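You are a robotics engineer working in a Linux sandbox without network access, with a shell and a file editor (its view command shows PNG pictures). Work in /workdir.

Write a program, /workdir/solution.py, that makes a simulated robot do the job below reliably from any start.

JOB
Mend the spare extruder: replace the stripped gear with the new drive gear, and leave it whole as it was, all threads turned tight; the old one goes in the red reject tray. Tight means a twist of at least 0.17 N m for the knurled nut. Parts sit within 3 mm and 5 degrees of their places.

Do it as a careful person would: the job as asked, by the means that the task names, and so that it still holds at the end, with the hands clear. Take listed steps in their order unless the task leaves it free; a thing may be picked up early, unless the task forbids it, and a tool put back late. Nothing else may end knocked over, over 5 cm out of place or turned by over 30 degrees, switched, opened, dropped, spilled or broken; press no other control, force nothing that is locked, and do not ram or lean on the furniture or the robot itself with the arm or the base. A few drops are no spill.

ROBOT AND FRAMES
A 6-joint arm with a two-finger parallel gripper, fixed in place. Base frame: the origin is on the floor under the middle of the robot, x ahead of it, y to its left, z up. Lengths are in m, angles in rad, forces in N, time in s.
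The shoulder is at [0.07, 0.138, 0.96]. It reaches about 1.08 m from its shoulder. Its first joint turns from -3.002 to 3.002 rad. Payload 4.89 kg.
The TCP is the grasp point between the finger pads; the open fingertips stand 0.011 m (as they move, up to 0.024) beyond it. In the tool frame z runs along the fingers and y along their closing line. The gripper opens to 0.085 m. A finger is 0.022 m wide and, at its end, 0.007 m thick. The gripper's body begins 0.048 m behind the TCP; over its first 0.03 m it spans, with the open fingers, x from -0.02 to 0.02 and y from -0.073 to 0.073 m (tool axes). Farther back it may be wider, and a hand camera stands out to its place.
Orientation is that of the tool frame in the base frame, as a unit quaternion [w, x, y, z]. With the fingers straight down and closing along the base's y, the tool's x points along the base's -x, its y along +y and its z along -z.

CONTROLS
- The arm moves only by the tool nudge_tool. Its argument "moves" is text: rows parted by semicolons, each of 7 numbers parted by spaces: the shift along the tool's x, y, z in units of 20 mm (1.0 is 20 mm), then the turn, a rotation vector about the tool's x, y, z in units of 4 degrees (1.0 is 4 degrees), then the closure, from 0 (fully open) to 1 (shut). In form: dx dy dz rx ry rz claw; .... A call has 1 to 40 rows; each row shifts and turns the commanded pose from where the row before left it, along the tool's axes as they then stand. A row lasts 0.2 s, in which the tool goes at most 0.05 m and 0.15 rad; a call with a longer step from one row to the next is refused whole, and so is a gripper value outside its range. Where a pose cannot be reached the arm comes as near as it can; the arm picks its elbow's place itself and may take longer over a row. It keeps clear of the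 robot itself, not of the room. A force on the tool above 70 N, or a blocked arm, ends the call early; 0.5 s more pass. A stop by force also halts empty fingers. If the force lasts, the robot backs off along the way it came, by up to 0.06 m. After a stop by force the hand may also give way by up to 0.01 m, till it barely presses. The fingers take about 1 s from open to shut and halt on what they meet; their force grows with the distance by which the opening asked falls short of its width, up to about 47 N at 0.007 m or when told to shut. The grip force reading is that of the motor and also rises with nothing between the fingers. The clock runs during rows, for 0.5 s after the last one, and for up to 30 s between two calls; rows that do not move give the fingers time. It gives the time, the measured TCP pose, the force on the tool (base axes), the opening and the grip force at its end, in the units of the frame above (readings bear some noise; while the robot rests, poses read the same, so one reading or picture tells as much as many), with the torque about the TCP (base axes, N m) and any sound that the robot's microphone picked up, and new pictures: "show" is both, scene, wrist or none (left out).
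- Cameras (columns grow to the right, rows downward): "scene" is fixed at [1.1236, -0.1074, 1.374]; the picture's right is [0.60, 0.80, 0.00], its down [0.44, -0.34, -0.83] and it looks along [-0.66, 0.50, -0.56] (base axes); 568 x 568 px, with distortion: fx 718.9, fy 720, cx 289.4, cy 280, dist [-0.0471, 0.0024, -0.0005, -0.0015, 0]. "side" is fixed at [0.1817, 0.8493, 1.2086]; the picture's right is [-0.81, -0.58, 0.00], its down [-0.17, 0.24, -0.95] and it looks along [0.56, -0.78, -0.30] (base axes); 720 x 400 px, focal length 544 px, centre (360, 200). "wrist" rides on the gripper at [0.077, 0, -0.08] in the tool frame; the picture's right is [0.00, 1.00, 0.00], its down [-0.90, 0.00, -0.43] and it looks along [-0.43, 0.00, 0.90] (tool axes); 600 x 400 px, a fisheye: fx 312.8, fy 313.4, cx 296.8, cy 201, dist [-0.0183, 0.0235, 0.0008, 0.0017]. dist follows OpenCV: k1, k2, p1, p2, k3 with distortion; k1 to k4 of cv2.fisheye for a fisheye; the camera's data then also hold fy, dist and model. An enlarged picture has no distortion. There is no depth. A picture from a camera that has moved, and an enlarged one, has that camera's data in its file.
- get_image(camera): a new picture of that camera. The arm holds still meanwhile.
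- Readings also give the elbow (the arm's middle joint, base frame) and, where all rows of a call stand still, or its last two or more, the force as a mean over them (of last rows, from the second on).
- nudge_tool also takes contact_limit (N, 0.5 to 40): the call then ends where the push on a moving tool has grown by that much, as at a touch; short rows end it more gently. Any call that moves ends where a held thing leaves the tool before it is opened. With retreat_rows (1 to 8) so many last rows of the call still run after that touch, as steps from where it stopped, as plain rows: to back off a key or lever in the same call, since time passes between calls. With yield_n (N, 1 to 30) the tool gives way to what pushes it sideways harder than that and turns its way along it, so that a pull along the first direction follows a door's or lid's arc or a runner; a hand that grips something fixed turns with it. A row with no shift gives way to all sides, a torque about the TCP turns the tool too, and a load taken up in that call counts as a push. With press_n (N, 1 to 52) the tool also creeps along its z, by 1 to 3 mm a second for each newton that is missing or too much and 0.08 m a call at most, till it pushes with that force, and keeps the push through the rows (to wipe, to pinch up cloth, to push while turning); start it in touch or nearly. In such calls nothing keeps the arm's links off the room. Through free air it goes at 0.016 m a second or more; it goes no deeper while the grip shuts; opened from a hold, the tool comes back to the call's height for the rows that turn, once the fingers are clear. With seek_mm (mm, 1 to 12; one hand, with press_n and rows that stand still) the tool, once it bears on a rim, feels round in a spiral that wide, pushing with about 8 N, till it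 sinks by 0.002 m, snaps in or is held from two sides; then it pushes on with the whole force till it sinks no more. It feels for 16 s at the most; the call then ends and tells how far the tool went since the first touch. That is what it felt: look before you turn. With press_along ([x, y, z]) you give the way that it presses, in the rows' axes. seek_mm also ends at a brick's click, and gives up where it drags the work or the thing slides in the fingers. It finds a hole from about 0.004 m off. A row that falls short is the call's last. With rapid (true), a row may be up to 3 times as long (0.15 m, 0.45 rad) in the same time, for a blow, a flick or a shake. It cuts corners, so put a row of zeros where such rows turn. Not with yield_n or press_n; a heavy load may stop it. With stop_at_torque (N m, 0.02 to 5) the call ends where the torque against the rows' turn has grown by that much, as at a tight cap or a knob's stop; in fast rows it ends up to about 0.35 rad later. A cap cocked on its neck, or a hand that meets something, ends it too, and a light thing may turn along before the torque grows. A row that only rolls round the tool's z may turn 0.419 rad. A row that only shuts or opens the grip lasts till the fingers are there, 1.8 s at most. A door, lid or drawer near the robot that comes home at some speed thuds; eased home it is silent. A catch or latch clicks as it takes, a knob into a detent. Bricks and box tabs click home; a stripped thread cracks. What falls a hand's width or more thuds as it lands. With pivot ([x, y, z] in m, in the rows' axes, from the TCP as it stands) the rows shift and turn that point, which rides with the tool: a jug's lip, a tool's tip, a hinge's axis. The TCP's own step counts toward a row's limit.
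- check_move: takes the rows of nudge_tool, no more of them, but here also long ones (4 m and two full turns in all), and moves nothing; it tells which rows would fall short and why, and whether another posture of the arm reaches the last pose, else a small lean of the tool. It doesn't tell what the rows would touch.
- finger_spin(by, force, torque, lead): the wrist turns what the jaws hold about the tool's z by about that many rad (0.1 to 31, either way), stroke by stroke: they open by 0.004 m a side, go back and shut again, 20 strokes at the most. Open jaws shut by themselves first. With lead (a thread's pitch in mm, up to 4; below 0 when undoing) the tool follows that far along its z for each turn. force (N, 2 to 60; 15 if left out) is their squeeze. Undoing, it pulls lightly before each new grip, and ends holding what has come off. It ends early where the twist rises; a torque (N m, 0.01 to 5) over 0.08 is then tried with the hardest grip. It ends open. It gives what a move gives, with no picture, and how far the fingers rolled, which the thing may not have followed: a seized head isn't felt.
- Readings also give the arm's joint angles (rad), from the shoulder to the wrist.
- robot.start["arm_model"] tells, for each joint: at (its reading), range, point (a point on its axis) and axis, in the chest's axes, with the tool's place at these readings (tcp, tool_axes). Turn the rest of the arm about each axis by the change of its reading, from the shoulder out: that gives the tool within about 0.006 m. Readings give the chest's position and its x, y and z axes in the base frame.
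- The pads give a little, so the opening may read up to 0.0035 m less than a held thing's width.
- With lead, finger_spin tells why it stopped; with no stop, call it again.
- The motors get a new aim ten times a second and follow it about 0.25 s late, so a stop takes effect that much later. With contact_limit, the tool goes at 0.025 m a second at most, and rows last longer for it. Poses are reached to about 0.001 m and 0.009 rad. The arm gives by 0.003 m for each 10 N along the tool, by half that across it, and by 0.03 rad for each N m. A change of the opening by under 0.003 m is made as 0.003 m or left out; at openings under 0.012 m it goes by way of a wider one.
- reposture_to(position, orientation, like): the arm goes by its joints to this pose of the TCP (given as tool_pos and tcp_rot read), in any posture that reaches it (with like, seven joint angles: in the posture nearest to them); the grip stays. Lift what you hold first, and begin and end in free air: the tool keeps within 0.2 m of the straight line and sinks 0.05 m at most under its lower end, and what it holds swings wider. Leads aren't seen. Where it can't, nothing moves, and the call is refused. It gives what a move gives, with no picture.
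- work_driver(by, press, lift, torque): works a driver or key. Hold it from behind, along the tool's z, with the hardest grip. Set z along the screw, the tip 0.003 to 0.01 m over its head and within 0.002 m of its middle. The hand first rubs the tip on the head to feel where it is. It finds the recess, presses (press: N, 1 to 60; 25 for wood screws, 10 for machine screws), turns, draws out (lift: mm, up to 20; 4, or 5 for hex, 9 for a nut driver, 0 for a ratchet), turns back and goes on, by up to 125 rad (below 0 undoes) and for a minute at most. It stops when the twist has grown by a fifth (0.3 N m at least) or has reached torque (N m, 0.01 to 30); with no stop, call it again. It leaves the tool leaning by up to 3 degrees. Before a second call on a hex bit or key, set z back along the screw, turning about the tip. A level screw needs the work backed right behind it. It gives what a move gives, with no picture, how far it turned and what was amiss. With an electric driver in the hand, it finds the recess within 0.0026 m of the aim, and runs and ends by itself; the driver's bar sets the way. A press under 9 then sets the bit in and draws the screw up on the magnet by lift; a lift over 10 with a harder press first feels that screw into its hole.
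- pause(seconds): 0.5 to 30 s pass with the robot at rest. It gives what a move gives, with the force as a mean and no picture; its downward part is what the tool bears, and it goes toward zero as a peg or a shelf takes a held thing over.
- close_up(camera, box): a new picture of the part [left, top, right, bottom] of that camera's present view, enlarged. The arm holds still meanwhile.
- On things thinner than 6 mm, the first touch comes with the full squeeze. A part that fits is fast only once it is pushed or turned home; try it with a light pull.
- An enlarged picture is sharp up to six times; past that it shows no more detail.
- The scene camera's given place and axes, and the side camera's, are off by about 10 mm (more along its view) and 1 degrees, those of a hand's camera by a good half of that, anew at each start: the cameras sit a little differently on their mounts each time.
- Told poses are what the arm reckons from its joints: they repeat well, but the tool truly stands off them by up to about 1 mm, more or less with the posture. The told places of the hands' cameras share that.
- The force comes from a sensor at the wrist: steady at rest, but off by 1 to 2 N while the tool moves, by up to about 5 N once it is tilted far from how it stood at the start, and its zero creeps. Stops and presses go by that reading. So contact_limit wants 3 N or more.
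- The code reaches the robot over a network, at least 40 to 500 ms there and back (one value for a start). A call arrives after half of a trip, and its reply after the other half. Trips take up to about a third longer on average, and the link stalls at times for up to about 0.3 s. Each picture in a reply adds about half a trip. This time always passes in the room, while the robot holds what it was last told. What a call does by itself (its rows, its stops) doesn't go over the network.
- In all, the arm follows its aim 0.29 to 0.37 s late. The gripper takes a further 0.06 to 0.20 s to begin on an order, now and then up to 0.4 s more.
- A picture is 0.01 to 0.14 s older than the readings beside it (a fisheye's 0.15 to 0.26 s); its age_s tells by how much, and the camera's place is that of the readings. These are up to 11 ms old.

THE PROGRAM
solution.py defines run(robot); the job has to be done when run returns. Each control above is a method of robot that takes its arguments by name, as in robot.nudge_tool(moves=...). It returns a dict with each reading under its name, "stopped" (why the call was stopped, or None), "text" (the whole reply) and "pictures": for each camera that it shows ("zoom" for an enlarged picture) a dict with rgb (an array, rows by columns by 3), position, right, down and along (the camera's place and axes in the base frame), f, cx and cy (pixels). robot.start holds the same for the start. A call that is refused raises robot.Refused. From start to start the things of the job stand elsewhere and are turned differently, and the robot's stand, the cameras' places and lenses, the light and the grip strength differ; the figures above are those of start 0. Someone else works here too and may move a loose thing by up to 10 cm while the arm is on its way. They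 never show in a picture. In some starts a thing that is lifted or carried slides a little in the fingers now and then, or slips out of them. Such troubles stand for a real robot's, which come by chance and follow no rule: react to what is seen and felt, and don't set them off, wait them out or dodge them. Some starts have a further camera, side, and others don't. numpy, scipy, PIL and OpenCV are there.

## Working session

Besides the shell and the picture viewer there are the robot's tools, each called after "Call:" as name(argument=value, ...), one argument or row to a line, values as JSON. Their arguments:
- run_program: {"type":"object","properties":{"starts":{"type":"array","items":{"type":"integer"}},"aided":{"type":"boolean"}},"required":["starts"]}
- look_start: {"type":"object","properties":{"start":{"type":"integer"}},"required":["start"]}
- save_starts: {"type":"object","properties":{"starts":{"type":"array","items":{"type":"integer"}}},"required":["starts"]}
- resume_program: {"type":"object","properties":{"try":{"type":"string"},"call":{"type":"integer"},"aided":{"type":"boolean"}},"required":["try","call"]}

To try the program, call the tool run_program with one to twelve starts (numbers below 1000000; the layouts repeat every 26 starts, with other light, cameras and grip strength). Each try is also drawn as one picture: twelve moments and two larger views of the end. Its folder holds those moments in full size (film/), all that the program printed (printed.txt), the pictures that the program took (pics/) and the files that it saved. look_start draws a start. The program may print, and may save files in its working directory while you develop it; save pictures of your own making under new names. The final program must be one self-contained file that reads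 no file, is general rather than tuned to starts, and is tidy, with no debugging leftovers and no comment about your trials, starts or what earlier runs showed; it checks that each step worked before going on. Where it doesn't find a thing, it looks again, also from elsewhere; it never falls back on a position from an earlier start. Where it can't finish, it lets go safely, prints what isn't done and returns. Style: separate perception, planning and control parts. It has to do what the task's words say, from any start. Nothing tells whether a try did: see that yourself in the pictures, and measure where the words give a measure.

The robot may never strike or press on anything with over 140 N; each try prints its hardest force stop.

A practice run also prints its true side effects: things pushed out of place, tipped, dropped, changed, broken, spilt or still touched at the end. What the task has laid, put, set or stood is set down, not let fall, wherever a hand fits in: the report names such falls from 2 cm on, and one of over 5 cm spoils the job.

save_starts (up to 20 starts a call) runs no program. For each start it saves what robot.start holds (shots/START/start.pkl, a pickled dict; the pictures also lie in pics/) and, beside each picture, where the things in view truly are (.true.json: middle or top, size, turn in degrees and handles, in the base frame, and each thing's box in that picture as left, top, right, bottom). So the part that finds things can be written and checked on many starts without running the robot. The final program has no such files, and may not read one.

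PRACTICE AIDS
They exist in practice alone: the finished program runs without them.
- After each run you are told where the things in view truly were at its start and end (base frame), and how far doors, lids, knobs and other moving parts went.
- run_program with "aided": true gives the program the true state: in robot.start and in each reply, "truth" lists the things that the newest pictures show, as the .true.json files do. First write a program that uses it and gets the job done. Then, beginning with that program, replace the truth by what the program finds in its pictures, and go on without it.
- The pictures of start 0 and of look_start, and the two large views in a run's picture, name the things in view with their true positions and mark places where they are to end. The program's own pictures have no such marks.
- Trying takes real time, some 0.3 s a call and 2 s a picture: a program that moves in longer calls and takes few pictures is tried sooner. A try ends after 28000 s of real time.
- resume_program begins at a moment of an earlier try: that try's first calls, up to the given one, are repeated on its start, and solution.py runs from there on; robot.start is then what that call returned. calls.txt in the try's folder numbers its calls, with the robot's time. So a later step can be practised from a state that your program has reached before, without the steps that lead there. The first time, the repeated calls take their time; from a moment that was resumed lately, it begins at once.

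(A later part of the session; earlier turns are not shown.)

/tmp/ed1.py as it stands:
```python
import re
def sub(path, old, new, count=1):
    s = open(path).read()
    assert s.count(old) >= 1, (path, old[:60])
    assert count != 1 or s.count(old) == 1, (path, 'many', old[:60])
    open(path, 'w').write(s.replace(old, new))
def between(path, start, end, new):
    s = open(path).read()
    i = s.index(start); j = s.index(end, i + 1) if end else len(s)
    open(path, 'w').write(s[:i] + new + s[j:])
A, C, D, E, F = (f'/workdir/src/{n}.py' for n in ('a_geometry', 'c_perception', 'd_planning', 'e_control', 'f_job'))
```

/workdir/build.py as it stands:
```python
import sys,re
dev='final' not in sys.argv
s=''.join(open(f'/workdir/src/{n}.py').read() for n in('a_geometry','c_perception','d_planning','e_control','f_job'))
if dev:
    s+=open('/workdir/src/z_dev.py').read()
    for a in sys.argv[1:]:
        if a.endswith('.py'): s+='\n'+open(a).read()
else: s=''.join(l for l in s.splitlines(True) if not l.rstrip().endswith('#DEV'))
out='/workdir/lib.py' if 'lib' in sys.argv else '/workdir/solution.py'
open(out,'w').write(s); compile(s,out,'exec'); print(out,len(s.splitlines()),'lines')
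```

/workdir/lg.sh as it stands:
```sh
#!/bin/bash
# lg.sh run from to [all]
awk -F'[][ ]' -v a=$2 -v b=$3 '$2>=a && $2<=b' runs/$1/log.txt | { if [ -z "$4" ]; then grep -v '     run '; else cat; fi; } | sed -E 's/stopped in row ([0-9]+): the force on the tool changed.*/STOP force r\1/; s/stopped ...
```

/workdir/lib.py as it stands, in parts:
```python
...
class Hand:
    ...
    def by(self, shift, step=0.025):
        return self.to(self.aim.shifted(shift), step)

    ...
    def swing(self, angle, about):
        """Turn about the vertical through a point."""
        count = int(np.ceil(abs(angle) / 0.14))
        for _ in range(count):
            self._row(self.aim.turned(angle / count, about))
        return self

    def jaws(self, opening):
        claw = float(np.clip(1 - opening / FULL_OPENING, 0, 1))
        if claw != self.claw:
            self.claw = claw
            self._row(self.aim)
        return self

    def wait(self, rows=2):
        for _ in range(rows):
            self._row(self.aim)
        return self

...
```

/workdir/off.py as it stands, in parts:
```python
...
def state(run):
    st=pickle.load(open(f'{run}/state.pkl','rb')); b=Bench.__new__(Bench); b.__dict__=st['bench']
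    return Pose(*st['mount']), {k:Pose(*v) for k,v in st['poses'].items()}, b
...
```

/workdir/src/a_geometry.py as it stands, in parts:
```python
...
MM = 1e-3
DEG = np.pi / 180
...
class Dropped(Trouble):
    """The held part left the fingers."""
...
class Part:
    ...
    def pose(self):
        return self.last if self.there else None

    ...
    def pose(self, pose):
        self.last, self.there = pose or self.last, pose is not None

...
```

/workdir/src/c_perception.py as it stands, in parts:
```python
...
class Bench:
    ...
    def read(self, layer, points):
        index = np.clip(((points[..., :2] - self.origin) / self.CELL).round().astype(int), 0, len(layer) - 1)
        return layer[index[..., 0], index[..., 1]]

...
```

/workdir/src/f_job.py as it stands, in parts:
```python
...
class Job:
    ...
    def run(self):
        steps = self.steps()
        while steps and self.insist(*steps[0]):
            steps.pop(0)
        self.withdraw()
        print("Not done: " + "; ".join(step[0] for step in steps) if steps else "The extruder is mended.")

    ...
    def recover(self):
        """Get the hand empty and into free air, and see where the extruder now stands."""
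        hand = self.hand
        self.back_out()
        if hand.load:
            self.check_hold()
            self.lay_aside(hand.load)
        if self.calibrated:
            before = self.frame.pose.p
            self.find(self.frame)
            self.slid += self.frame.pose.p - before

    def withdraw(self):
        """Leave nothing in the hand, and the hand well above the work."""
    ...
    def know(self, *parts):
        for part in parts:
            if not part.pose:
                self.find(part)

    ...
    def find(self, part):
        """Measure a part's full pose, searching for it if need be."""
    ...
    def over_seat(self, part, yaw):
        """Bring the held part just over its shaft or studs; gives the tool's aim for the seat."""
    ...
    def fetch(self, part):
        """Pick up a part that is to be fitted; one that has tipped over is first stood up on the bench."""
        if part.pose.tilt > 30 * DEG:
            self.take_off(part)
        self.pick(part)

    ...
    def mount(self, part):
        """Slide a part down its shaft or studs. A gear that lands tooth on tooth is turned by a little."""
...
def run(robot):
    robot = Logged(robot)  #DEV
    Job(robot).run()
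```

View /workdir/v/m.png

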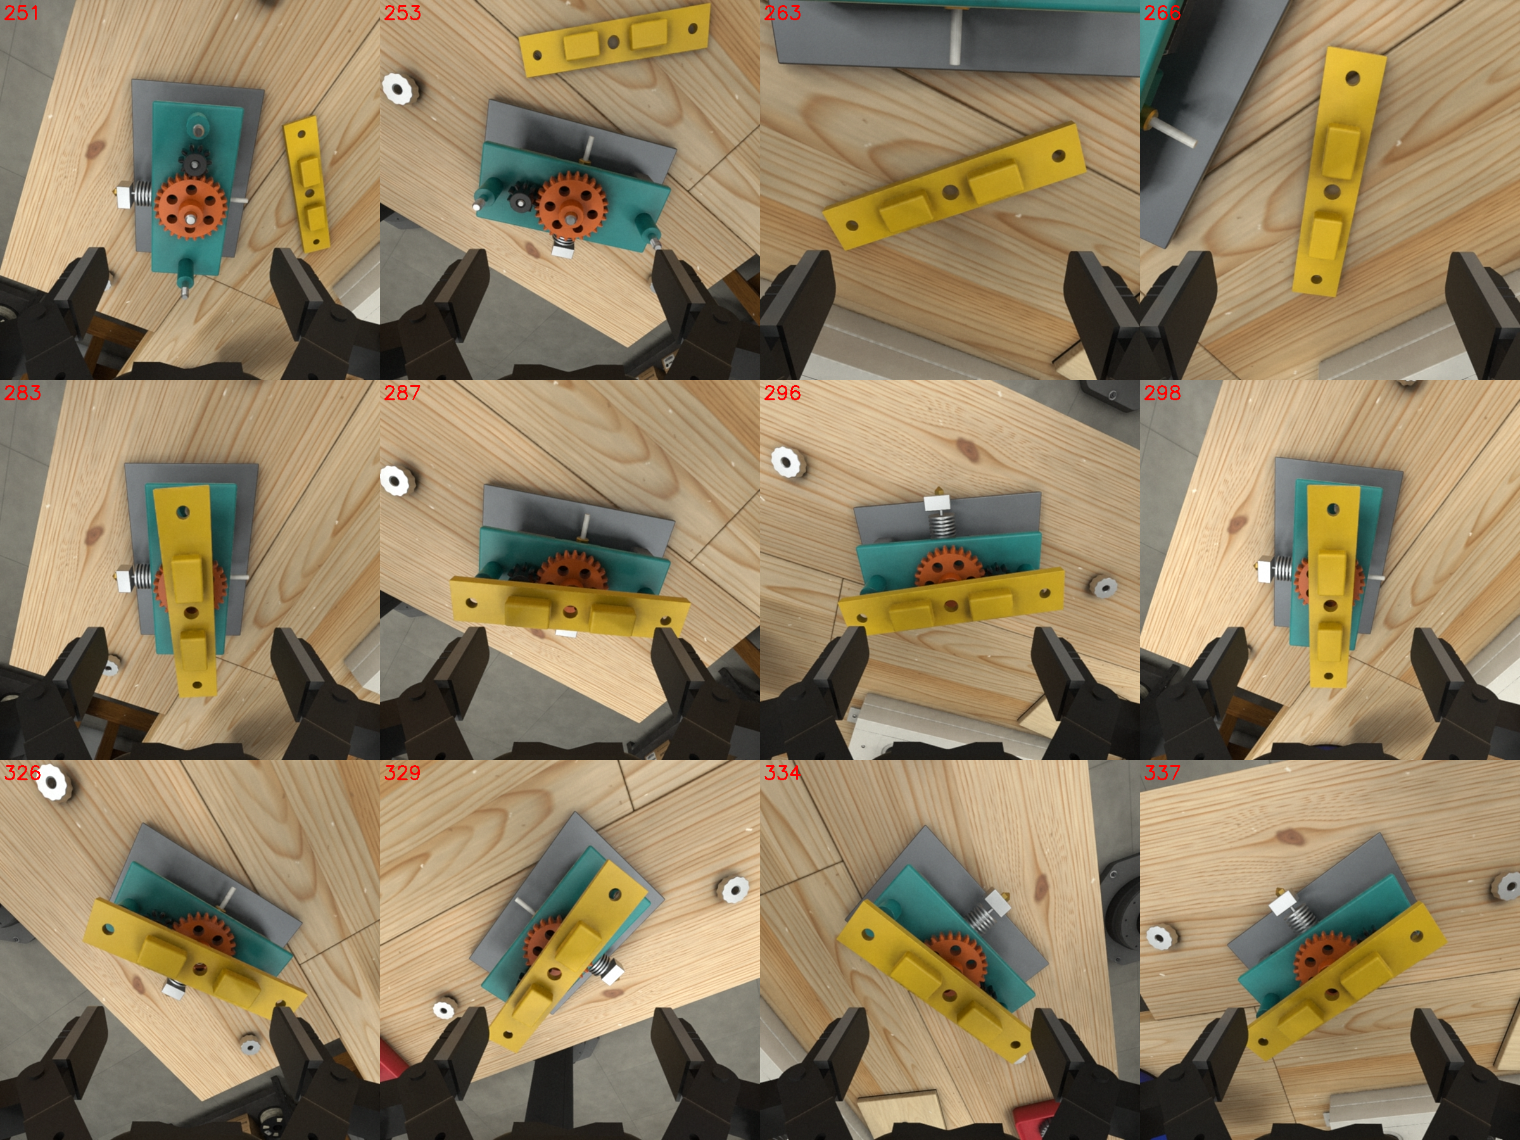

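```bash
cd /workdir && python3 - <<'EOF'
exec(open('/tmp/ed1.py').read())
sub(F, '''            before = self.frame.pose.p
            self.find(self.frame)
            self.slid += self.frame.pose.p - before
''', '''            before = self.frame.pose.p
            self.know(self.cover)       # first, since a fallen cover may hide much of the frame
            self.find(self.frame)
            self.slid += self.frame.pose.p - before
''')
EOF
python3 build.py; cat x_dcover.py
```

```text
/workdir/solution.py 2303 lines
def steps(self):
    S = _steps(self)[:6]; rng = np.random.default_rng(int(self.robot.start['pictures']['wrist']['rgb'].sum()))
    for f in rng.permutation(np.linspace(0.1, 0.55, 5)) + rng.uniform(0, 0.08):
        S += [('arm', _arm, self, self.cover, f), ('take off the cover', self.take_off, self.cover), ('fit the cover', self.mount, self.cover)]
    return S
Job.steps = steps
```

Call:
run_program(
  starts=[677981],
  aided=true,
)

```text
start 677981: the program ran to its end; ended at 858 s after 354 calls; force stops 0; side effects: none; picture: runs/047_start677981/film.png
truly, at the start (base frame, m): spare extruder middle [0.763, 0.195, 0.868], turned -20.0 degrees; motor pinion middle [0.73, 0.211, 0.889], turned -2.0 degrees; new drive gear middle [0.722, 0.505, 0.841], turned -78.0 degrees; gear cover middle [0.764, 0.198, 0.91], turned -20.0 degrees; knurled nut middle [0.707, 0.219, 0.916], turned -20.0 degrees; knurled nut middle [0.82, 0.177, 0.916], turned -20.0 degrees; stripped gear middle [0.764, 0.198, 0.89], turned -20.0 degrees; red reject tray top [0.498, 0.393, 0.824], turned -45.0 degrees
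truly, at the end (base frame, m): spare extruder middle [0.763, 0.195, 0.868], turned -20.0 degrees; motor pinion middle [0.73, 0.21, 0.889], turned -2.0 degrees; new drive gear middle [0.764, 0.198, 0.89], turned -75.0 degrees; gear cover middle [0.764, 0.198, 0.91], turned -20.0 degrees; knurled nut middle [0.708, 0.219, 0.916], turned -168.0 degrees; knurled nut middle [0.82, 0.177, 0.916], turned 134.0 degrees; stripped gear middle [0.5, 0.392, 0.834], turned -20.0 degrees; red reject tray top [0.498, 0.393, 0.824], turned -45.0 degrees; lamp head middle [1.028, 0.166, 0.977], turned to -0.0 degrees (shut 0.0, open 60.0); lamp neck middle [1.116, 0.085, 0.986], turned to -0.1 degrees (shut 0.0, open 50.0); lamp plug middle [0.942, 0.413, 0.867], turned -45.0 degrees; printer plug middle [0.861, 0.494, 0.867], turned -45.0 degrees; desk lamp middle [1.125, 0.099, 0.882], turned -45.0 degrees; parts board middle [0.705, 0.477, 0.829], turned -56.0 degrees; usb stick middle [1.159, 0.467, 1.104], turned 35.0 degrees; masking tape middle [1.096, 0.531, 1.112], turned -45.0 degrees
truly, parts that move: lamp head turns from 0 (shut) to 60 (open) degrees: -0 at the start, -0 to -0 on the way, -0 at the end; lamp neck turns from 0 (shut) to 50 (open) degrees: -0.1 at the start, -0.1 to -0.1 on the way, -0.1 at the end; spray bottle trigger turns from 0 (shut) to 20 (open) degrees: -0 at the start, -0 to -0 on the way, -0 at the end
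[354] The extruder is mended.
```

```bash
cd /workdir && ls runs | tail -3 && grep -n "self.know(self.cover)" src/f_job.py && cat > x_dtop.py <<'EOF'
RETRIES = 5
_steps = Job.steps
def _drop_on_top(self, state, shift, turn):
    hand, part = self.hand, self.cover
    self.know(part)
    if not state:
        state.append(1)
        self.fetch(part)
        self.over_seat(part, hand.aim.yaw)
        hand.by(shift).swing(turn, self.frame.pose.p).wait().run()
        hand.jaws(hand.opening + 0.012).wait(3)
        try: hand.run()
        except Dropped: pass
        hand.aim = hand.measured
        raise Dropped('injected over the studs')
    self.mount(part)
def steps(self):
    S = _steps(self)[:7]; rng = np.random.default_rng(int(self.robot.start['pictures']['wrist']['rgb'].sum()))
    for k in range(4):
        S += [('fit the cover', _drop_on_top, self, [], np.r_[rng.uniform(-4, 4, 2), -6] * MM, rng.uniform(-5, 5) * DEG)]
        if k < 3: S += [('take off the cover', self.take_off, self.cover)]
    return S
Job.steps = steps
EOF
python3 build.py x_dtop.py
```

```text
046_start716475
046_start717451
047_start677981
100:            self.know(self.cover)       # first, since a fallen cover may hide much of the frame
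/workdir/solution.py 2327 lines
```

Call:
run_program(
  starts=[157,161,164,168],
  aided=true,
)

```text
start 157: the program ran to its end; ended at 1198 s after 572 calls; force stops 0; side effects: none; picture: runs/048_start157/film.png
truly, at the start (base frame, m): spare extruder middle [0.797, 0.253, 0.868], turned 15.0 degrees; motor pinion middle [0.762, 0.247, 0.889], turned 33.0 degrees; new drive gear middle [0.772, 0.475, 0.838], turned 150.0 degrees; gear cover middle [0.796, 0.256, 0.91], turned 15.0 degrees; knurled nut middle [0.738, 0.24, 0.916], turned 15.0 degrees; knurled nut middle [0.854, 0.272, 0.916], turned 15.0 degrees; stripped gear middle [0.796, 0.256, 0.89], turned 15.0 degrees; red reject tray top [0.534, 0.428, 0.824], turned -45.0 degrees; spray bottle trigger middle [0.631, 0.702, 1.0], turned to -0.0 degrees (shut 0.0, open 20.0); red reject tray middle [0.534, 0.428, 0.832], turned -45.0 degrees; sanding block middle [0.47, 0.817, 0.835], turned 67.0 degrees; sponge middle [0.566, 0.757, 0.836]; alcohol spray bottle middle [0.658, 0.686, 0.932], turned -31.0 degrees; printed panel middle [0.389, 0.919, 0.83], turned -52.0 degrees
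truly, at the end (base frame, m): spare extruder middle [0.797, 0.252, 0.868], turned 15.0 degrees; motor pinion middle [0.762, 0.246, 0.889], turned 37.0 degrees; new drive gear middle [0.767, 0.488, 0.837], turned 161.0 degrees; gear cover middle [0.796, 0.256, 0.91], turned 15.0 degrees; knurled nut middle [0.657, 0.326, 0.827], turned -166.0 degrees; knurled nut middle [0.866, 0.145, 0.827], turned -164.0 degrees; stripped gear middle [0.796, 0.255, 0.89], turned 13.0 degrees; red reject tray top [0.534, 0.428, 0.824], turned -45.0 degrees; lamp head middle [1.063, 0.201, 0.977], turned to -0.0 degrees (shut 0.0, open 60.0); lamp plug middle [0.978, 0.448, 0.867], turned -45.0 degrees; parts board middle [0.704, 0.453, 0.829], turned -42.0 degrees; printer plug middle [0.897, 0.529, 0.867], turned -45.0 degrees; lamp neck middle [1.152, 0.119, 0.986], turned to -0.1 degrees (shut 0.0, open 50.0); red reject tray middle [0.534, 0.428, 0.832], turned -45.0 degrees; dryer plug middle [0.815, 0.61, 0.867], turned -45.0 degrees
truly, parts that move: spray bottle trigger turns from 0 (shut) to 20 (open) degrees: -0 at the start, -0 to -0 on the way, -0 at the end; lamp head turns from 0 (shut) to 60 (open) degrees: -0 at the start, -0 to -0 on the way, -0 at the end; lamp neck turns from 0 (shut) to 50 (open) degrees: -0.1 at the start, -0.1 to -0.1 on the way, -0.1 at the end; lamp switch turns from -12 (shut) to 12 (open) degrees: -12 at the start, -12 to -12 on the way, -12 at the end
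[177] While trying to fit the cover: injected over the studs
[205] While trying to fit the cover: the fingers met something at the gear cover
[231] While trying to fit the cover: the gear cover is stuck
[341] While trying to fit the cover: injected over the studs
[418] While trying to fit the cover: injected over the studs
[518] While trying to fit the cover: injected over the studs
[572] The extruder is mended.

start 161: the program ran to its end; ended at 878 s after 455 calls; force stops 0; side effects: none; picture: runs/048_start161/film.png
truly, at the start (base frame, m): spare extruder middle [0.763, 0.195, 0.868], turned -20.0 degrees; motor pinion middle [0.73, 0.21, 0.889], turned -2.0 degrees; new drive gear middle [0.722, 0.504, 0.841], turned -78.0 degrees; gear cover middle [0.764, 0.198, 0.91], turned -20.0 degrees; knurled nut middle [0.708, 0.219, 0.916], turned -20.0 degrees; knurled nut middle [0.82, 0.177, 0.916], turned -20.0 degrees; stripped gear middle [0.764, 0.198, 0.89], turned -20.0 degrees; red reject tray top [0.499, 0.392, 0.824], turned -45.0 degrees; red reject tray middle [0.499, 0.392, 0.832], turned -45.0 degrees
truly, at the end (base frame, m): spare extruder middle [0.763, 0.195, 0.868], turned -20.0 degrees; motor pinion middle [0.73, 0.21, 0.889], turned -2.0 degrees; new drive gear middle [0.722, 0.504, 0.841], turned -78.0 degrees; gear cover middle [0.764, 0.198, 0.91], turned -20.0 degrees; knurled nut middle [0.636, 0.284, 0.827], turned 160.0 degrees; knurled nut middle [0.845, 0.074, 0.827], turned 160.0 degrees; stripped gear middle [0.764, 0.198, 0.89], turned -20.0 degrees; red reject tray top [0.499, 0.392, 0.824], turned -45.0 degrees; lamp head middle [1.028, 0.166, 0.977], turned to -0.0 degrees (shut 0.0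, open 60.0); lamp plug middle [0.943, 0.412, 0.867], turned -45.0 degrees; printer plug middle [0.861, 0.494, 0.867], turned -45.0 degrees; lamp neck middle [1.116, 0.084, 0.986], turned to -0.1 degrees (shut 0.0, open 50.0); parts board middle [0.705, 0.477, 0.829], turned -56.0 degrees; red reject tray middle [0.499, 0.392, 0.832], turned -45.0 degrees; dryer plug middle [0.78, 0.575, 0.867], turned -45.0 degrees
truly, parts that move: lamp head turns from 0 (shut) to 60 (open) degrees: -0 at the start, -0 to -0 on the way, -0 at the end; lamp neck turns from 0 (shut) to 50 (open) degrees: -0.1 at the start, -0.1 to -0.1 on the way, -0.1 at the end; spray bottle trigger turns from 0 (shut) to 20 (open) degrees: -0 at the start, -0 to -0 on the way, -0 at the end; lamp switch turns from -12 (shut) to 12 (open) degrees: -12 at the start, -12 to -12 on the way, -12 at the end
[175] While trying to fit the cover: injected over the studs
[255] While trying to fit the cover: injected over the studs
[330] While trying to fit the cover: injected over the studs
[409] While trying to fit the cover: injected over the studs
[455] The extruder is mended.

start 164: the program ran to its end; ended at 1351 s after 701 calls; force stops 0; side effects: none; picture: runs/048_start164/film.png
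truly, at the start (base frame, m): spare extruder middle [0.844, 0.267, 0.868], turned -62.0 degrees; motor pinion middle [0.83, 0.3, 0.889], turned -44.0 degrees; new drive gear middle [0.665, 0.345, 0.83], turned -131.0 degrees; gear cover middle [0.847, 0.268, 0.91], turned -62.0 degrees; knurled nut middle [0.818, 0.321, 0.916], turned -62.0 degrees; knurled nut middle [0.876, 0.216, 0.916], turned -62.0 degrees; stripped gear middle [0.847, 0.268, 0.89], turned -62.0 degrees; red reject tray top [0.569, 0.393, 0.824], turned -45.0 degrees
truly, at the end (base frame, m): spare extruder middle [0.843, 0.269, 0.868], turned -61.0 degrees; motor pinion middle [0.829, 0.302, 0.889], turned -42.0 degrees; new drive gear middle [0.665, 0.345, 0.83], turned -131.0 degrees; gear cover middle [0.846, 0.27, 0.91], turned -62.0 degrees; knurled nut middle [0.778, 0.405, 0.827], turned -60.0 degrees; knurled nut middle [0.693, 0.258, 0.827], turned -73.0 degrees; stripped gear middle [0.846, 0.271, 0.89], turned -63.0 degrees; red reject tray top [0.569, 0.393, 0.824], turned -45.0 degrees; lamp head middle [1.098, 0.166, 0.977], turned to -0.0 degrees (shut 0.0, open 60.0); lamp plug middle [1.013, 0.413, 0.867], turned -45.0 degrees; printer plug middle [0.932, 0.494, 0.867], turned -45.0 degrees; dryer plug middle [0.85, 0.575, 0.867], turned -45.0 degrees; parts board middle [0.668, 0.492, 0.829], turned -45.0 degrees; red reject tray middle [0.569, 0.393, 0.832], turned -45.0 degrees; lamp neck middle [1.187, 0.085, 0.986], turned to -0.1 degrees (shut 0.0, open 50.0); masking tape middle [1.167, 0.531, 1.112], turned -45.0 degrees
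truly, parts that move: lamp head turns from 0 (shut) to 60 (open) degrees: -0 at the start, -0 to -0 on the way, -0 at the end; lamp neck turns from 0 (shut) to 50 (open) degrees: -0.1 at the start, -0.1 to -0.1 on the way, -0.1 at the end; spray bottle trigger turns from 0 (shut) to 20 (open) degrees: -0 at the start, -0 to -0 on the way, -0 at the end; lamp switch turns from -12 (shut) to 12 (open) degrees: -12 at the start, -12 to -12 on the way, -12 at the end
[166] While trying to fit the cover: injected over the studs
[299] While trying to fit the cover: injected over the studs
[379] While trying to fit the cover: injected over the studs
[430] While trying to fit the cover: the fingers closed to 20 mm instead of 26 mm
[583] While trying to fit the cover: the gear cover does not stay upright on the bench
[650] While trying to fit the cover: injected over the studs
[701] The extruder is mended.

start 168: the program ran to its end; ended at 796 s after 463 calls; force stops 0; side effects: none; picture: runs/048_start168/film.png
truly, at the start (base frame, m): spare extruder middle [0.917, 0.148, 0.868], turned -43.0 degrees; motor pinion middle [0.893, 0.175, 0.889], turned -25.0 degrees; new drive gear middle [0.834, 0.281, 0.83], turned 18.0 degrees; gear cover middle [0.92, 0.151, 0.91], turned -43.0 degrees; knurled nut middle [0.876, 0.191, 0.916], turned -43.0 degrees; knurled nut middle [0.964, 0.11, 0.916], turned -43.0 degrees; stripped gear middle [0.92, 0.151, 0.89], turned -43.0 degrees; red reject tray top [0.675, 0.357, 0.824], turned -45.0 degrees
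truly, at the end (base frame, m): spare extruder middle [0.881, 0.147, 0.868], turned -42.0 degrees; motor pinion middle [0.857, 0.174, 0.889], turned -25.0 degrees; new drive gear middle [0.834, 0.281, 0.83], turned 18.0 degrees; gear cover middle [0.884, 0.15, 0.91], turned -42.0 degrees; knurled nut middle [0.758, 0.279, 0.827], turned -36.0 degrees; knurled nut middle [0.949, 0.019, 0.827], turned -39.0 degrees; stripped gear middle [0.884, 0.15, 0.89], turned -42.0 degrees; red reject tray top [0.675, 0.357, 0.824], turned -45.0 degrees; lamp head middle [1.205, 0.13, 0.977], turned to -0.0 degrees (shut 0.0, open 60.0); red reject tray middle [0.675, 0.357, 0.832], turned -45.0 degrees; lamp plug middle [1.119, 0.377, 0.867], turned -45.0 degrees; printer plug middle [1.038, 0.458, 0.867], turned -45.0 degrees; parts board middle [0.774, 0.456, 0.829], turned -45.0 degrees; lamp neck middle [1.293, 0.049, 0.986], turned to -0.1 degrees (shut 0.0, open 50.0)
truly, parts that move: lamp head turns from 0 (shut) to 60 (open) degrees: -0 at the start, -0 to -0 on the way, -0 at the end; spray bottle trigger turns from 0 (shut) to 20 (open) degrees: -0 at the start, -0 to -0 on the way, -0 at the end; lamp neck turns from 0 (shut) to 50 (open) degrees: -0.1 at the start, -0.1 to -0.1 on the way, -0.1 at the end; lamp switch turns from -12 (shut) to 12 (open) degrees: -12 at the start, -12 to -12 on the way, -12 at the end
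[178] While trying to fit the cover: injected over the studs
[255] While trying to fit the cover: injected over the studs
[334] While trying to fit the cover: injected over the studs
[414] While trying to fit the cover: injected over the studs
[463] The extruder is mended.
```

```bash
cd /workdir && for s in 157 161 164 168; do echo == $s; grep -A40 'injected over' runs/048_start$s/log.txt | grep -v ' run \| roll ' | grep -A2 'injected over' | grep 'find\|confirm' | cut -c1-150; done; echo; ./lg.sh 048_start157 177 300 | grep -v ' roll \|in hand' | cut -c1-160; echo; ./lg.sh 048_start164 379 640 | grep -v ' roll \|in hand\|hold \|lift aside' | cut -c1-150
```

```text
== 157
[192 474.2]   find gear cover [0.817 0.205 0.868] [0.8158 0.2032 0.872 ] tilt 168.2 0.80 true-seen [-0.3  0.1  0.2] tilt 169 yaw 19.0
[199 487.6]   find extruder [0.797 0.256 0.868] [0.7969 0.2561 0.8198] tilt 0.0 0.63 true-seen [ 0.1 -3.1  0.1] tilt 0 yaw 15.0
[355 788.5]   find gear cover [0.795 0.263 0.908] [0.7955 0.2624 0.9086] tilt 11.4 0.71 true-seen [0.  0.1 0.2] tilt 12 yaw 8.0
[356 788.5]   confirm extruder [0.1 0.  0. ] 0.62 true-seen [ 0.6 -3.8  0.1] tilt 0 yaw 15.0
[433 925.7]   find gear cover [0.779 0.394 0.838] [0.7815 0.391  0.8354] tilt 120.9 0.63 true-seen [-0.6 -0.  -0.1] tilt 121 yaw 55.0
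[439 940.7]   find extruder [0.796 0.256 0.868] [0.7964 0.2558 0.8198] tilt 0.0 0.62 true-seen [ 0.6 -3.8  0.1] tilt 0 yaw 15.0
[535 1124.5]   find gear cover [0.769 0.416 0.838] [0.7684 0.4232 0.8255] tilt 12.7 0.74 true-seen [0.2 0.  0.3] tilt 13 yaw 39.0
[541 1137.2]   find extruder [0.796 0.256 0.868] [0.7964 0.256  0.8198] tilt 0.0 0.62 true-seen [ 0.6 -4.   0.1] tilt 0 yaw 15.0
== 161
[190 445.5]   find gear cover [0.807 0.366 0.828] [0.8041 0.369  0.8198] tilt 0.2 0.75 true-seen [-0.1  0.  -0.1] tilt 0 yaw -9.0
[196 457.1]   find extruder [0.764 0.197 0.868] [0.7638 0.1975 0.8197] tilt 0.0 0.59 true-seen [-0.8 -2.5  0.2] tilt 0 yaw -20.0
[270 577.9]   find gear cover [0.763 0.197 0.908] [0.7634 0.1962 0.91  ] tilt 11.7 0.72 true-seen [ 0.1  0.4 -0.2] tilt 12 yaw -18.0
[271 577.9]   confirm extruder [0.1 0.2 0. ] 0.67 true-seen [-0.7 -2.5  0.2] tilt 0 yaw -20.0
[345 698.5]   find gear cover [0.766 0.202 0.908] [0.7654 0.201  0.9094] tilt 11.4 0.72 true-seen [0.2 0.  0.4] tilt 12 yaw -24.0
[346 698.5]   confirm extruder [ 0.1 -0.   0. ] 0.61 true-seen [-0.8 -2.4  0.2] tilt 0 yaw -20.0
[424 825.3]   find gear cover [0.767 0.196 0.918] [0.7661 0.1962 0.9166] tilt 0.3 0.73 true-seen [-0.1 -0.2  0. ] tilt 0 yaw -22.0
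[425 825.3]   confirm extruder [-0.3  0.2  0. ] 0.69 true-seen [-0.7 -2.4  0.2] tilt 0 yaw -20.0
== 164
[183 420.6]   find gear cover [0.706 0.209 0.837] [0.7062 0.2038 0.8377] tilt 177.3 0.80 true-seen [-0.3  0.8  0.6] tilt 177 yaw -77.0
[189 432.2]   find extruder [0.847 0.267 0.867] [0.8465 0.2675 0.8189] tilt 0.0 0.59 true-seen [-2.5 -0.5  1. ] tilt 0 yaw -62.0
[314 650.2]   find gear cover [0.723 0.204 0.827] [0.7263 0.1997 0.8269] tilt 6.2 0.73 true-seen [0.3 1.1 0.8] tilt 6 yaw -62.0
[321 663.1]   find extruder [0.847 0.267 0.867] [0.8466 0.2675 0.8189] tilt 0.0 0.60 true-seen [-2.6 -0.5  1. ] tilt 0 yaw -62.0
[394 781.6]   find gear cover [0.743 0.236 0.837] [0.7466 0.2373 0.8353] tilt 120.8 0.58 true-seen [ 0.2  0.8 -0.1] tilt 121 yaw -54.0
[399 794.6]   find extruder [0.846 0.268 0.867] [0.8467 0.2675 0.8189] tilt 0.0 0.60 true-seen [-2.7 -0.5  1. ] tilt 0 yaw -62.0
[666 1287.5]   find gear cover [0.736 0.204 0.827] [0.7354 0.1992 0.8192] tilt 0.2 0.70 true-seen [0.6 0.8 0.5] tilt 0 yaw -82.0
[671 1297.1]   find extruder [0.846 0.27  0.867] [0.846  0.2693 0.8189] tilt 0.0 0.59 true-seen [-3.  -0.3  1. ] tilt 0 yaw -61.0
== 168
[192 411.3]   find gear cover [0.883 0.151 0.918] [0.8827 0.1511 0.9167] tilt 0.6 0.73 true-seen [ 0.4 -0.1 -0.1] tilt 0 yaw -40.0
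[193 411.3]   confirm extruder [-0.3  0.   0. ] 0.67 true-seen [-2.5 -2.4  0.1] tilt 0 yaw -42.0
[268 516.5]   find gear cover [0.888 0.147 0.918] [0.887  0.1469 0.917 ] tilt 0.1 0.72 true-seen [-0.   0.  -0.4] tilt 0 yaw -39.0
[269 516.5]   confirm extruder [ 0.4 -0.2  0. ] 0.65 true-seen [-2.7 -2.2  0.1] tilt 0 yaw -42.0
[348 629.3]   find gear cover [0.88  0.143 0.918] [0.8792 0.1455 0.9092] tilt 13.5 0.75 true-seen [-0.3  0.1  0.7] tilt 12 yaw -49.0
[349 629.3]   confirm extruder [0.1 0.1 0. ] 0.65 true-seen [-2.6 -2.3  0.1] tilt 0 yaw -42.0
[427 742.8]   find gear cover [0.882 0.151 0.918] [0.8817 0.151  0.9166] tilt 0.6 0.72 true-seen [0.4 0.1 0.1] tilt 0 yaw -38.0
[428 742.8]   confirm extruder [0.5 0.  0. ] 0.65 true-seen [-2.7 -2.5  0.1] tilt 0 yaw -42.0

[177 447.9] PRINT While trying to fit the cover: injected over the studs 
[192 474.2] find gear cover [0.817 0.205 0.868] [0.8158 0.2032 0.872 ] tilt 168.2 0.80 true-seen [-0.3 0.1 0.2] tilt 169 yaw 19.0
[199 487.6] find extruder [0.797 0.256 0.868] [0.7969 0.2561 0.8198] tilt 0.0 0.63 true-seen [ 0.1 -3.1 0.1] tilt 0 yaw 15.0
[204 497.2] confirm gear cover [0. 0. 0.] 0.83 true-seen [-0.4 0.1 0.2] tilt 169 yaw 19.0
[204 497.2] grasp gear cover w 0.028 cost 2.68 lean 12 yaw 19 
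[205 500.4] PRINT While trying to fit the cover: the fingers met something at the gear cover 
[214 515.8] find gear cover [0.815 0.205 0.864] [0.8159 0.2032 0.8723] tilt 168.4 0.79 true-seen [-0.4 0.2 -0.1] tilt 169 yaw 19.0
[221 530.8] find extruder [0.797 0.256 0.868] [0.7968 0.2564 0.8198] tilt 0.0 0.62 true-seen [ 0.2 -3.4 0.1] tilt 0 yaw 15.0
[226 541.6] confirm gear cover [-0.2 0.4 0. ] 0.82 true-seen [-0.2 -0.2 -0.1] tilt 169 yaw 19.0
[226 541.6] grasp gear cover w 0.028 cost 2.60 lean 12 yaw 19 
[228 546.6] lift aside [ -0. -30. 0.] 
[231 552.6] PRINT While trying to fit the cover: the gear cover is stuck 
[240 567.8] find gear cover [0.817 0.197 0.866] [0.8039 0.1917 0.8651] tilt 177.5 0.23 true-seen [ 16.2 -3. -22.7] tilt 90 yaw 17.0
[251 597.6] find gear cover [0.822 0.189 0.838] [0.8225 0.181 0.8337] tilt 90.0 0.61 true-seen [-0. 0.1 0.3] tilt 90 yaw 17.0
[257 610.9] find extruder [0.797 0.256 0.868] [0.7966 0.2557 0.8198] tilt 0.0 0.61 true-seen [ 0.4 -3.7 0.1] tilt 0 yaw 15.0
[261 618.9] confirm gear cover [0.4 0. 0. ] 0.75 true-seen [-0.4 0. 0.3] tilt 90 yaw 17.0
[261 618.9] grasp gear cover w 0.017 cost 0.84 lean 0 yaw 17 
[263 624.0] lift aside [ -0. -10. 0.] 
[265 626.6] hold gear cover 0.67 true-seen [-0.6 -0.7 0.4] tilt 91 yaw 17.0
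[269 634.4] hold gear cover 0.67 true-seen [ 0.3 -0.3 -0.9] tilt 26 yaw -30.0
[271 639.7] laid gear cover height 0.0 
[280 655.2] find gear cover [0.828 0.096 0.838] [0.8244 0.0924 0.8197] tilt 0.3 0.76 true-seen [-0.4 -0.4 -0. ] tilt 0 yaw -25.0
[285 665.2] confirm gear cover [-0. 0. 0.] 0.75 true-seen [-0.3 -0.4 -0. ] tilt 0 yaw -25.0
[285 665.2] grasp gear cover w 0.028 cost 0.00 lean 0 yaw -24 
[287 670.2] lift aside [0. 0. 0.] 
[289 672.4] hold gear cover 0.70 true-seen [-0.5 -0.4 0.5] tilt 0 yaw -25.0
[293 680.2] confirm extruder [0.3 0.3 0. ] 0.75 true-seen [ 0.2 -4.1 0.1] tilt 0 yaw 15.0
[294 680.2] hold gear cover 0.71 true-seen [-0.4 -0.4 0.2] tilt 1 yaw 15.0
[297 688.5] gap -0.1 

[379 757.4] PRINT While trying to fit the cover: injected over the studs 
[394 781.6] find gear cover [0.743 0.236 0.837] [0.7466 0.2373 0.8353] tilt 120.8 0.58 true-seen [ 0.2 0.8 -0.1] tilt 121 yaw -54.0
[399 794.6] find extruder [0.846 0.268 0.867] [0.8467 0.2675 0.8189] tilt 0.0 0.60 true-seen [-2.7 -0.5 1. ] tilt 0 yaw -62.0
[404 803.1] confirm gear cover [0.1 0.2 0. ] 0.69 true-seen [ 0.1 0.6 -0.1] tilt 121 yaw -54.0
[404 803.1] grasp gear cover w 0.017 cost 0.77 lean 31 yaw -55 
[414 827.3] laid gear cover height 0.0 
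[424 844.2] find gear cover [0.938 0.093 0.857] [0.9384 0.0851 0.8351] tilt 119.8 0.66 true-seen [0.6 0.5 0.1] tilt 121 yaw 25.0
[428 855.9] confirm gear cover [ 0.1 -0.4 0. ] 0.62 true-seen [0.5 0.9 0.1] tilt 121 yaw 25.0
[428 855.9] grasp gear cover w 0.0256 cost 2.23 lean 2 yaw 24 
[430 860.3] PRINT While trying to fit the cover: the fingers closed to 20 mm instead of 26 mm 
[440 877.8] find gear cover [0.942 0.078 0.831] [0.9382 0.088 0.8332] tilt 90.0 0.63 true-seen [0.4 0.7 0.8] tilt 90 yaw 24.0
[446 890.8] find extruder [0.847 0.268 0.867] [0.8457 0.2695 0.8189] tilt 0.0 0.58 true-seen [-2.7 -0.5 1. ] tilt 0 yaw -61.0
[450 899.2] confirm gear cover [ 2.8 -4.4 0. ] -0.16 true-seen [-15.5 81. -5.2] tilt 180 yaw -8.0
[458 914.5] find gear cover [0.942 0.08 0.833] [0.9257 0.0718 0.8537] tilt 145.1 -0.04 true-seen [ -0.7 87.9 -18.8] tilt 180 yaw -8.0
[470 943.2] find gear cover [0.928 0.155 0.837] [0.9289 0.156 0.8366] tilt 179.7 0.80 true-seen [ 0.2 1. -0.2] tilt 180 yaw -8.0
[474 950.7] confirm gear cover [-0.1 0.1 0. ] 0.85 true-seen [ 0.3 0.9 -0.2] tilt 180 yaw -8.0
[474 950.7] grasp gear cover w 0.028 cost 2.53 lean 0 yaw -9 
[484 967.9] laid gear cover height 0.6 
[492 979.8] find gear cover [0.927 0.114 0.831] [0.927 0.1033 0.836 ] tilt 179.8 0.81 true-seen [0.1 0.7 0.4] tilt 180 yaw 0.0
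[496 987.9] confirm gear cover [-0.3 0.3 0. ] 0.84 true-seen [0.3 0.4 0.4] tilt 180 yaw 0.0
[496 987.9] grasp gear cover w 0.028 cost 2.53 lean 0 yaw -1 
[505 1002.7] laid gear cover height 0.7 
[515 1018.2] find gear cover [0.918 0.114 0.831] [0.9177 0.1052 0.8358] tilt 180.0 0.81 true-seen [0.3 0.8 0.6] tilt 180 yaw 0.0
[519 1026.4] confirm gear cover [0.2 0.1 0. ] 0.83 true-seen [0.1 0.7 0.6] tilt 180 yaw 0.0
[519 1026.4] grasp gear cover w 0.028 cost 2.53 lean 0 yaw -0 
[529 1043.0] laid gear cover height 0.6 
[537 1055.5] find gear cover [0.927 0.114 0.831] [0.9267 0.1083 0.8359] tilt 179.7 0.80 true-seen [0.3 0.6 0.4] tilt 180 yaw 0.0
[541 1063.8] confirm gear cover [-0.1 0.1 0. ] 0.84 true-seen [0.5 0.5 0.4] tilt 180 yaw 0.0
[541 1063.8] grasp gear cover w 0.028 cost 2.53 lean 0 yaw -0 
[550 1079.0] laid gear cover height 0.8 
[559 1092.4] find gear cover [0.928 0.114 0.831] [0.928 0.127 0.8346] tilt 120.4 0.67 true-seen [0. 1.2 0.6] tilt 121 yaw 0.0
[564 1106.1] confirm gear cover [-0.4 -0. 0. ] 0.62 true-seen [0.5 1.2 0.6] tilt 121 yaw 0.0
[564 1106.1] grasp gear cover w 0.007 cost 1.03 lean 36 yaw -6 
[574 1125.7] laid gear cover height 0.0 
[583 1140.4] find gear cover [0.848 0.114 0.835] [0.8458 0.1151 0.8187] tilt 0.1 0.70 true-seen [0.2 0.9 1. ] tilt 0 yaw 16.0
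[583 1140.4] PRINT While trying to fit the cover: the gear cover does not stay upright on the bench 
[592 1157.2] find extruder [0.846 0.27 0.867] [0.8457 0.2695 0.8189] tilt 0.0 0.60 true-seen [-2.7 -0.5 1. ] tilt 0 yaw -61.0
[597 1166.0] confirm gear cover [-0.6 0.1 0. ] 0.74 true-seen [0.8 0.8 1. ] tilt 0 yaw 16.0
[597 1166.0] grasp gear cover w 0.028 cost 0.00 lean 0 yaw -165 
[605 1184.8] confirm extruder [0.1 0.1 0. ] 0.64 true-seen [-2.7 -0.7 1. ] tilt 0 yaw -61.0
[609 1192.0] gap -0.4 
[617 1203.8] find gear cover [0.846 0.27 0.909] [0.8461 0.2691 0.9013] tilt 0.2 0.72 true-seen [-0.1 0.9 0.3] tilt 0 yaw -61.0
[618 1203.8] confirm extruder [0.4 0.2 0. ] 0.67 true-seen [-3.2 -0.8 1. ] tilt 0 yaw -61.0
[618 1203.8] offset [ 0.6 -0.4 0.4] 0.2 
[618 1203.8] == take off the cover 
[622 1211.4] confirm gear cover [-0.2 0.1 0. ] 0.75 true-seen [0.1 0.8 0.3] tilt 0 yaw -61.0
[622 1211.4] grasp gear cover w 0.028 cost 0.00 lean 0 yaw 118 
[632 1232.1] laid gear cover height 0.7 
[635 1235.8] confirm gear cover [0.7 0.5 0. ] 0.75 true-seen [0.3 0.5 0.7] tilt 0 yaw -150.0
[635 1235.8] == fit the cover 
[638 1238.4] confirm gear cover [ 0.2 -0.3 0. ] 0.76 true-seen [0.1 0.8 0.7] tilt 0 yaw -150.0
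[638 1238.4] grasp gear cover w 0.028 cost 0.00 lean 0 yaw 30 
```

```bash
cd /workdir && ./lg.sh 048_start157 200 234 all | grep -v ' roll ' | cut -c1-190; grep -h 'lift aside' runs/048_*/log.txt | sed 's/.*lift/lift/' | sort | uniq -c; ls runs/048_start157/fit2[0-3]*.jpg; python3 - <<'EOF'
import cv2,numpy as np
ims=[cv2.resize(cv2.imread(f'/workdir/runs/048_start157/fit{n}.jpg'),(500,500)) for n in (221,226,240)]
cv2.imwrite('/workdir/v/m.png',np.hstack(ims))
EOF
```

```text
[200 490.4] run 1 490.4 [0.7973, 0.2565, 0.9627] e [ 0.7 0.3 -0. ] yaw -70.6 F [-1.0, 1.1, -0.3] Tz -0.01 w 0.0376 0.0 
[201 493.2] run 9 493.2 [0.8251, 0.2213, 0.9323] e [-0.9 -0.5 -0.4] yaw -12.9 F [-0.7, 0.4, -0.8] Tz -0.05 w 0.0376 0.1 
[202 495.7] run 8 {'cl': 6.0} 495.7 [0.8415, 0.2019, 0.9161] e [-0.4 -0.7 -0. ] yaw 18.9 F [-1.3, -0.1, 0.0] Tz -0.08 w 0.0376 0.0 
[203 497.2] run 3 497.2 [0.8413, 0.2033, 0.9162] e [-0.6 0.7 0.1] yaw 19.3 F [-0.9, 0.3, -0.7] Tz -0.07 w 0.0376 0.0 
[204 497.2] confirm gear cover [0. 0. 0.] 0.83 true-seen [-0.4 0.1 0.2] tilt 169 yaw 19.0
[204 497.2] grasp gear cover w 0.028 cost 2.68 lean 12 yaw 19 
[205 500.4] run 8 {'cl': 8} 500.4 [0.8411, 0.2072, 0.8955] e [ 0.8 -1.3 8.8] yaw 19.3 F [-0.1, 0.2, 0.1] Tz -0.07 w 0.0376 0.1 STOP force r8
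[205 500.4] PRINT While trying to fit the cover: the fingers met something at the gear cover 
[206 502.5] run 6 502.5 [0.8409, 0.2072, 0.8955] e [0.1 0.4 0.1] yaw 19.3 F [-0.6, 0.3, -0.1] Tz -0.07 w 0.0376 0.0 
[207 504.8] run 7 {'cl': 15} 504.8 [0.8426, 0.2012, 0.9247] e [ 0.2 0.3 -0.1] yaw 19.3 F [-2.2, 1.0, -1.0] Tz -0.1 w 0.0376 0.0 
[208 506.9] run 1 506.9 [0.8426, 0.2015, 0.9242] e [ 0.2 0.6 -0.6] yaw 19.3 F [-1.5, 1.1, -1.3] Tz -0.09 w 0.0851 0.1 
[209 508.1] run 1 508.1 [0.8395, 0.2017, 0.9268] e [-0.3 -0.2 0.6] yaw 19.3 F [-0.2, 0.4, -0.3] Tz -0.04 w 0.0851 0.0 
[210 510.6] run 8 {'cl': 6.0} 510.6 [0.8143, 0.2044, 0.9436] e [-1.1 -0.5 0.2] yaw 18.9 F [-0.6, 0.4, -0.6] Tz 0.0 w 0.0851 0.1 
[211 512.2] run 3 512.2 [0.8155, 0.2053, 0.9434] e [0.1 0.4 0. ] yaw 18.9 F [-1.1, -0.1, 0.1] Tz 0.0 w 0.0851 0.0 
[213 515.8] run 10 {'cl': 6.0} 515.8 [0.8158, 0.2049, 0.9433] e [ 0.4 -0. -0.1] yaw -40.7 F [-0.6, 1.0, -0.8] Tz -0.01 w 0.0851 0.1 
[214 515.8] find gear cover [0.815 0.205 0.864] [0.8159 0.2032 0.8723] tilt 168.4 0.79 true-seen [-0.4 0.2 -0.1] tilt 169 yaw 19.0
[215 520.2] run 1 520.2 [0.8071, 0.229, 0.9525] e [ 0.4 -0.6 -0.2] yaw -40.6 F [-0.7, 0.7, -0.2] Tz -0.01 w 0.0851 0.0 
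[216 522.9] run 8 {'cl': 6.0} 522.9 [0.7973, 0.2553, 0.9631] e [ 0.4 -0.8 0.4] yaw -41.1 F [-0.6, 0.5, -0.6] Tz -0.01 w 0.0851 0.1 
[217 525.2] run 3 525.2 [0.7974, 0.2572, 0.963] e [0.5 1.1 0.3] yaw -41.1 F [-0.6, 0.5, -0.7] Tz -0.01 w 0.0851 0.2 
[219 529.2] run 12 {'cl': 6.0} 529.2 [0.7964, 0.2565, 0.9628] e [-0.5 0.4 0.1] yaw -120.5 F [-0.3, 0.5, -0.7] Tz -0.01 w 0.0851 0.1 
[220 530.8] run 3 530.8 [0.7964, 0.2554, 0.9627] e [-0.5 -0.7 -0. ] yaw -121.0 F [-0.6, 0.8, -1.2] Tz -0.01 w 0.0851 0.1 
[221 530.8] find extruder [0.797 0.256 0.868] [0.7968 0.2564 0.8198] tilt 0.0 0.62 true-seen [ 0.2 -3.4 0.1] tilt 0 yaw 15.0
[222 533.8] run 1 533.8 [0.7967, 0.2554, 0.9627] e [-0.2 -0.7 -0. ] yaw -121.0 F [-1.0, 0.8, -0.2] Tz -0.01 w 0.0376 0.1 
[223 537.3] run 13 537.3 [0.7931, 0.2106, 0.9342] e [ 0. 0.6 -0.3] yaw -31.2 F [-0.6, 0.9, -0.4] Tz -0.03 w 0.0376 0.1 
[224 540.0] run 9 {'cl': 6.0} 540.0 [0.7919, 0.1847, 0.9182] e [ 0.9 0.1 -0.6] yaw 19.2 F [-0.8, 0.5, -0.4] Tz -0.05 w 0.0376 0.1 
[225 541.6] run 3 541.6 [0.7909, 0.1847, 0.919] e [-0.1 0.1 0.2] yaw 19.1 F [-0.7, 0.3, -1.0] Tz -0.05 w 0.0376 0.0 
[226 541.6] confirm gear cover [-0.2 0.4 0. ] 0.82 true-seen [-0.2 -0.2 -0.1] tilt 169 yaw 19.0
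[226 541.6] grasp gear cover w 0.028 cost 2.60 lean 12 yaw 19 
[227 544.7] run 8 {'cl': 8} 544.7 [0.7888, 0.1904, 0.889] e [-0.4 -0.3 -0.4] yaw 19.2 F [-0.7, 0.7, -0.2] Tz -0.04 w 0.0376 0.0 
[228 546.6] run 2 546.6 [0.7889, 0.1903, 0.8894] e [-0.3 -0.4 0. ] yaw 19.2 F [-0.7, 0.8, 0.7] Tz -0.05 w 0.028 46.0 
[228 546.6] lift aside [ -0. -30. 0.] 
[229 548.7] run 13 {'cl': 7} 548.7 [0.7905, 0.1822, 0.8916] e [ 1.3 21.5 -13.8] yaw 19.0 F [2.1, 1.4, -1.3] Tz -0.14 w 0.028 45.9 STOP force r6
[230 550.5] run 3 550.5 [0.7894, 0.1821, 0.8914] e [ 0.2 -0.1 -0.2] yaw 18.9 F [-1.0, 1.3, -0.8] Tz -0.07 w 0.0317 0.3 
[231 552.6] run 6 552.6 [0.7902, 0.1766, 0.9201] e [-0.7 0.2 -0.9] yaw 18.9 F [-0.6, 0.7, -0.3] Tz -0.06 w 0.0317 0.1 
[231 552.6] PRINT While trying to fit the cover: the gear cover is stuck 
[232 554.8] run 6 554.8 [0.7902, 0.1766, 0.92] e [-0.7 0.2 -1. ] yaw 18.9 F [-0.7, 0.7, -0.6] Tz -0.07 w 0.0317 0.0 
[233 557.1] run 7 {'cl': 15} 557.1 [0.7922, 0.1704, 0.9504] e [-0.3 -0.2 0. ] yaw 18.9 F [-1.0, 0.4, -0.5] Tz -0.07 w 0.0317 0.1 
[234 559.1] run 1 559.1 [0.7922, 0.1704, 0.9503] e [-0.3 -0.2 -0.1] yaw 18.9 F [-1.3, 0.3, -0.5] Tz -0.07 w 0.0851 0.1 
      1 lift aside [ -0. -10.   0.] 
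      1 lift aside [ -0. -30.   0.] 
     34 lift aside [0. 0. 0.] 
      3 lift aside [10.  0.  0.] 
runs/048_start157/fit204.jpg
runs/048_start157/fit214.jpg
runs/048_start157/fit221.jpg
runs/048_start157/fit226.jpg
```

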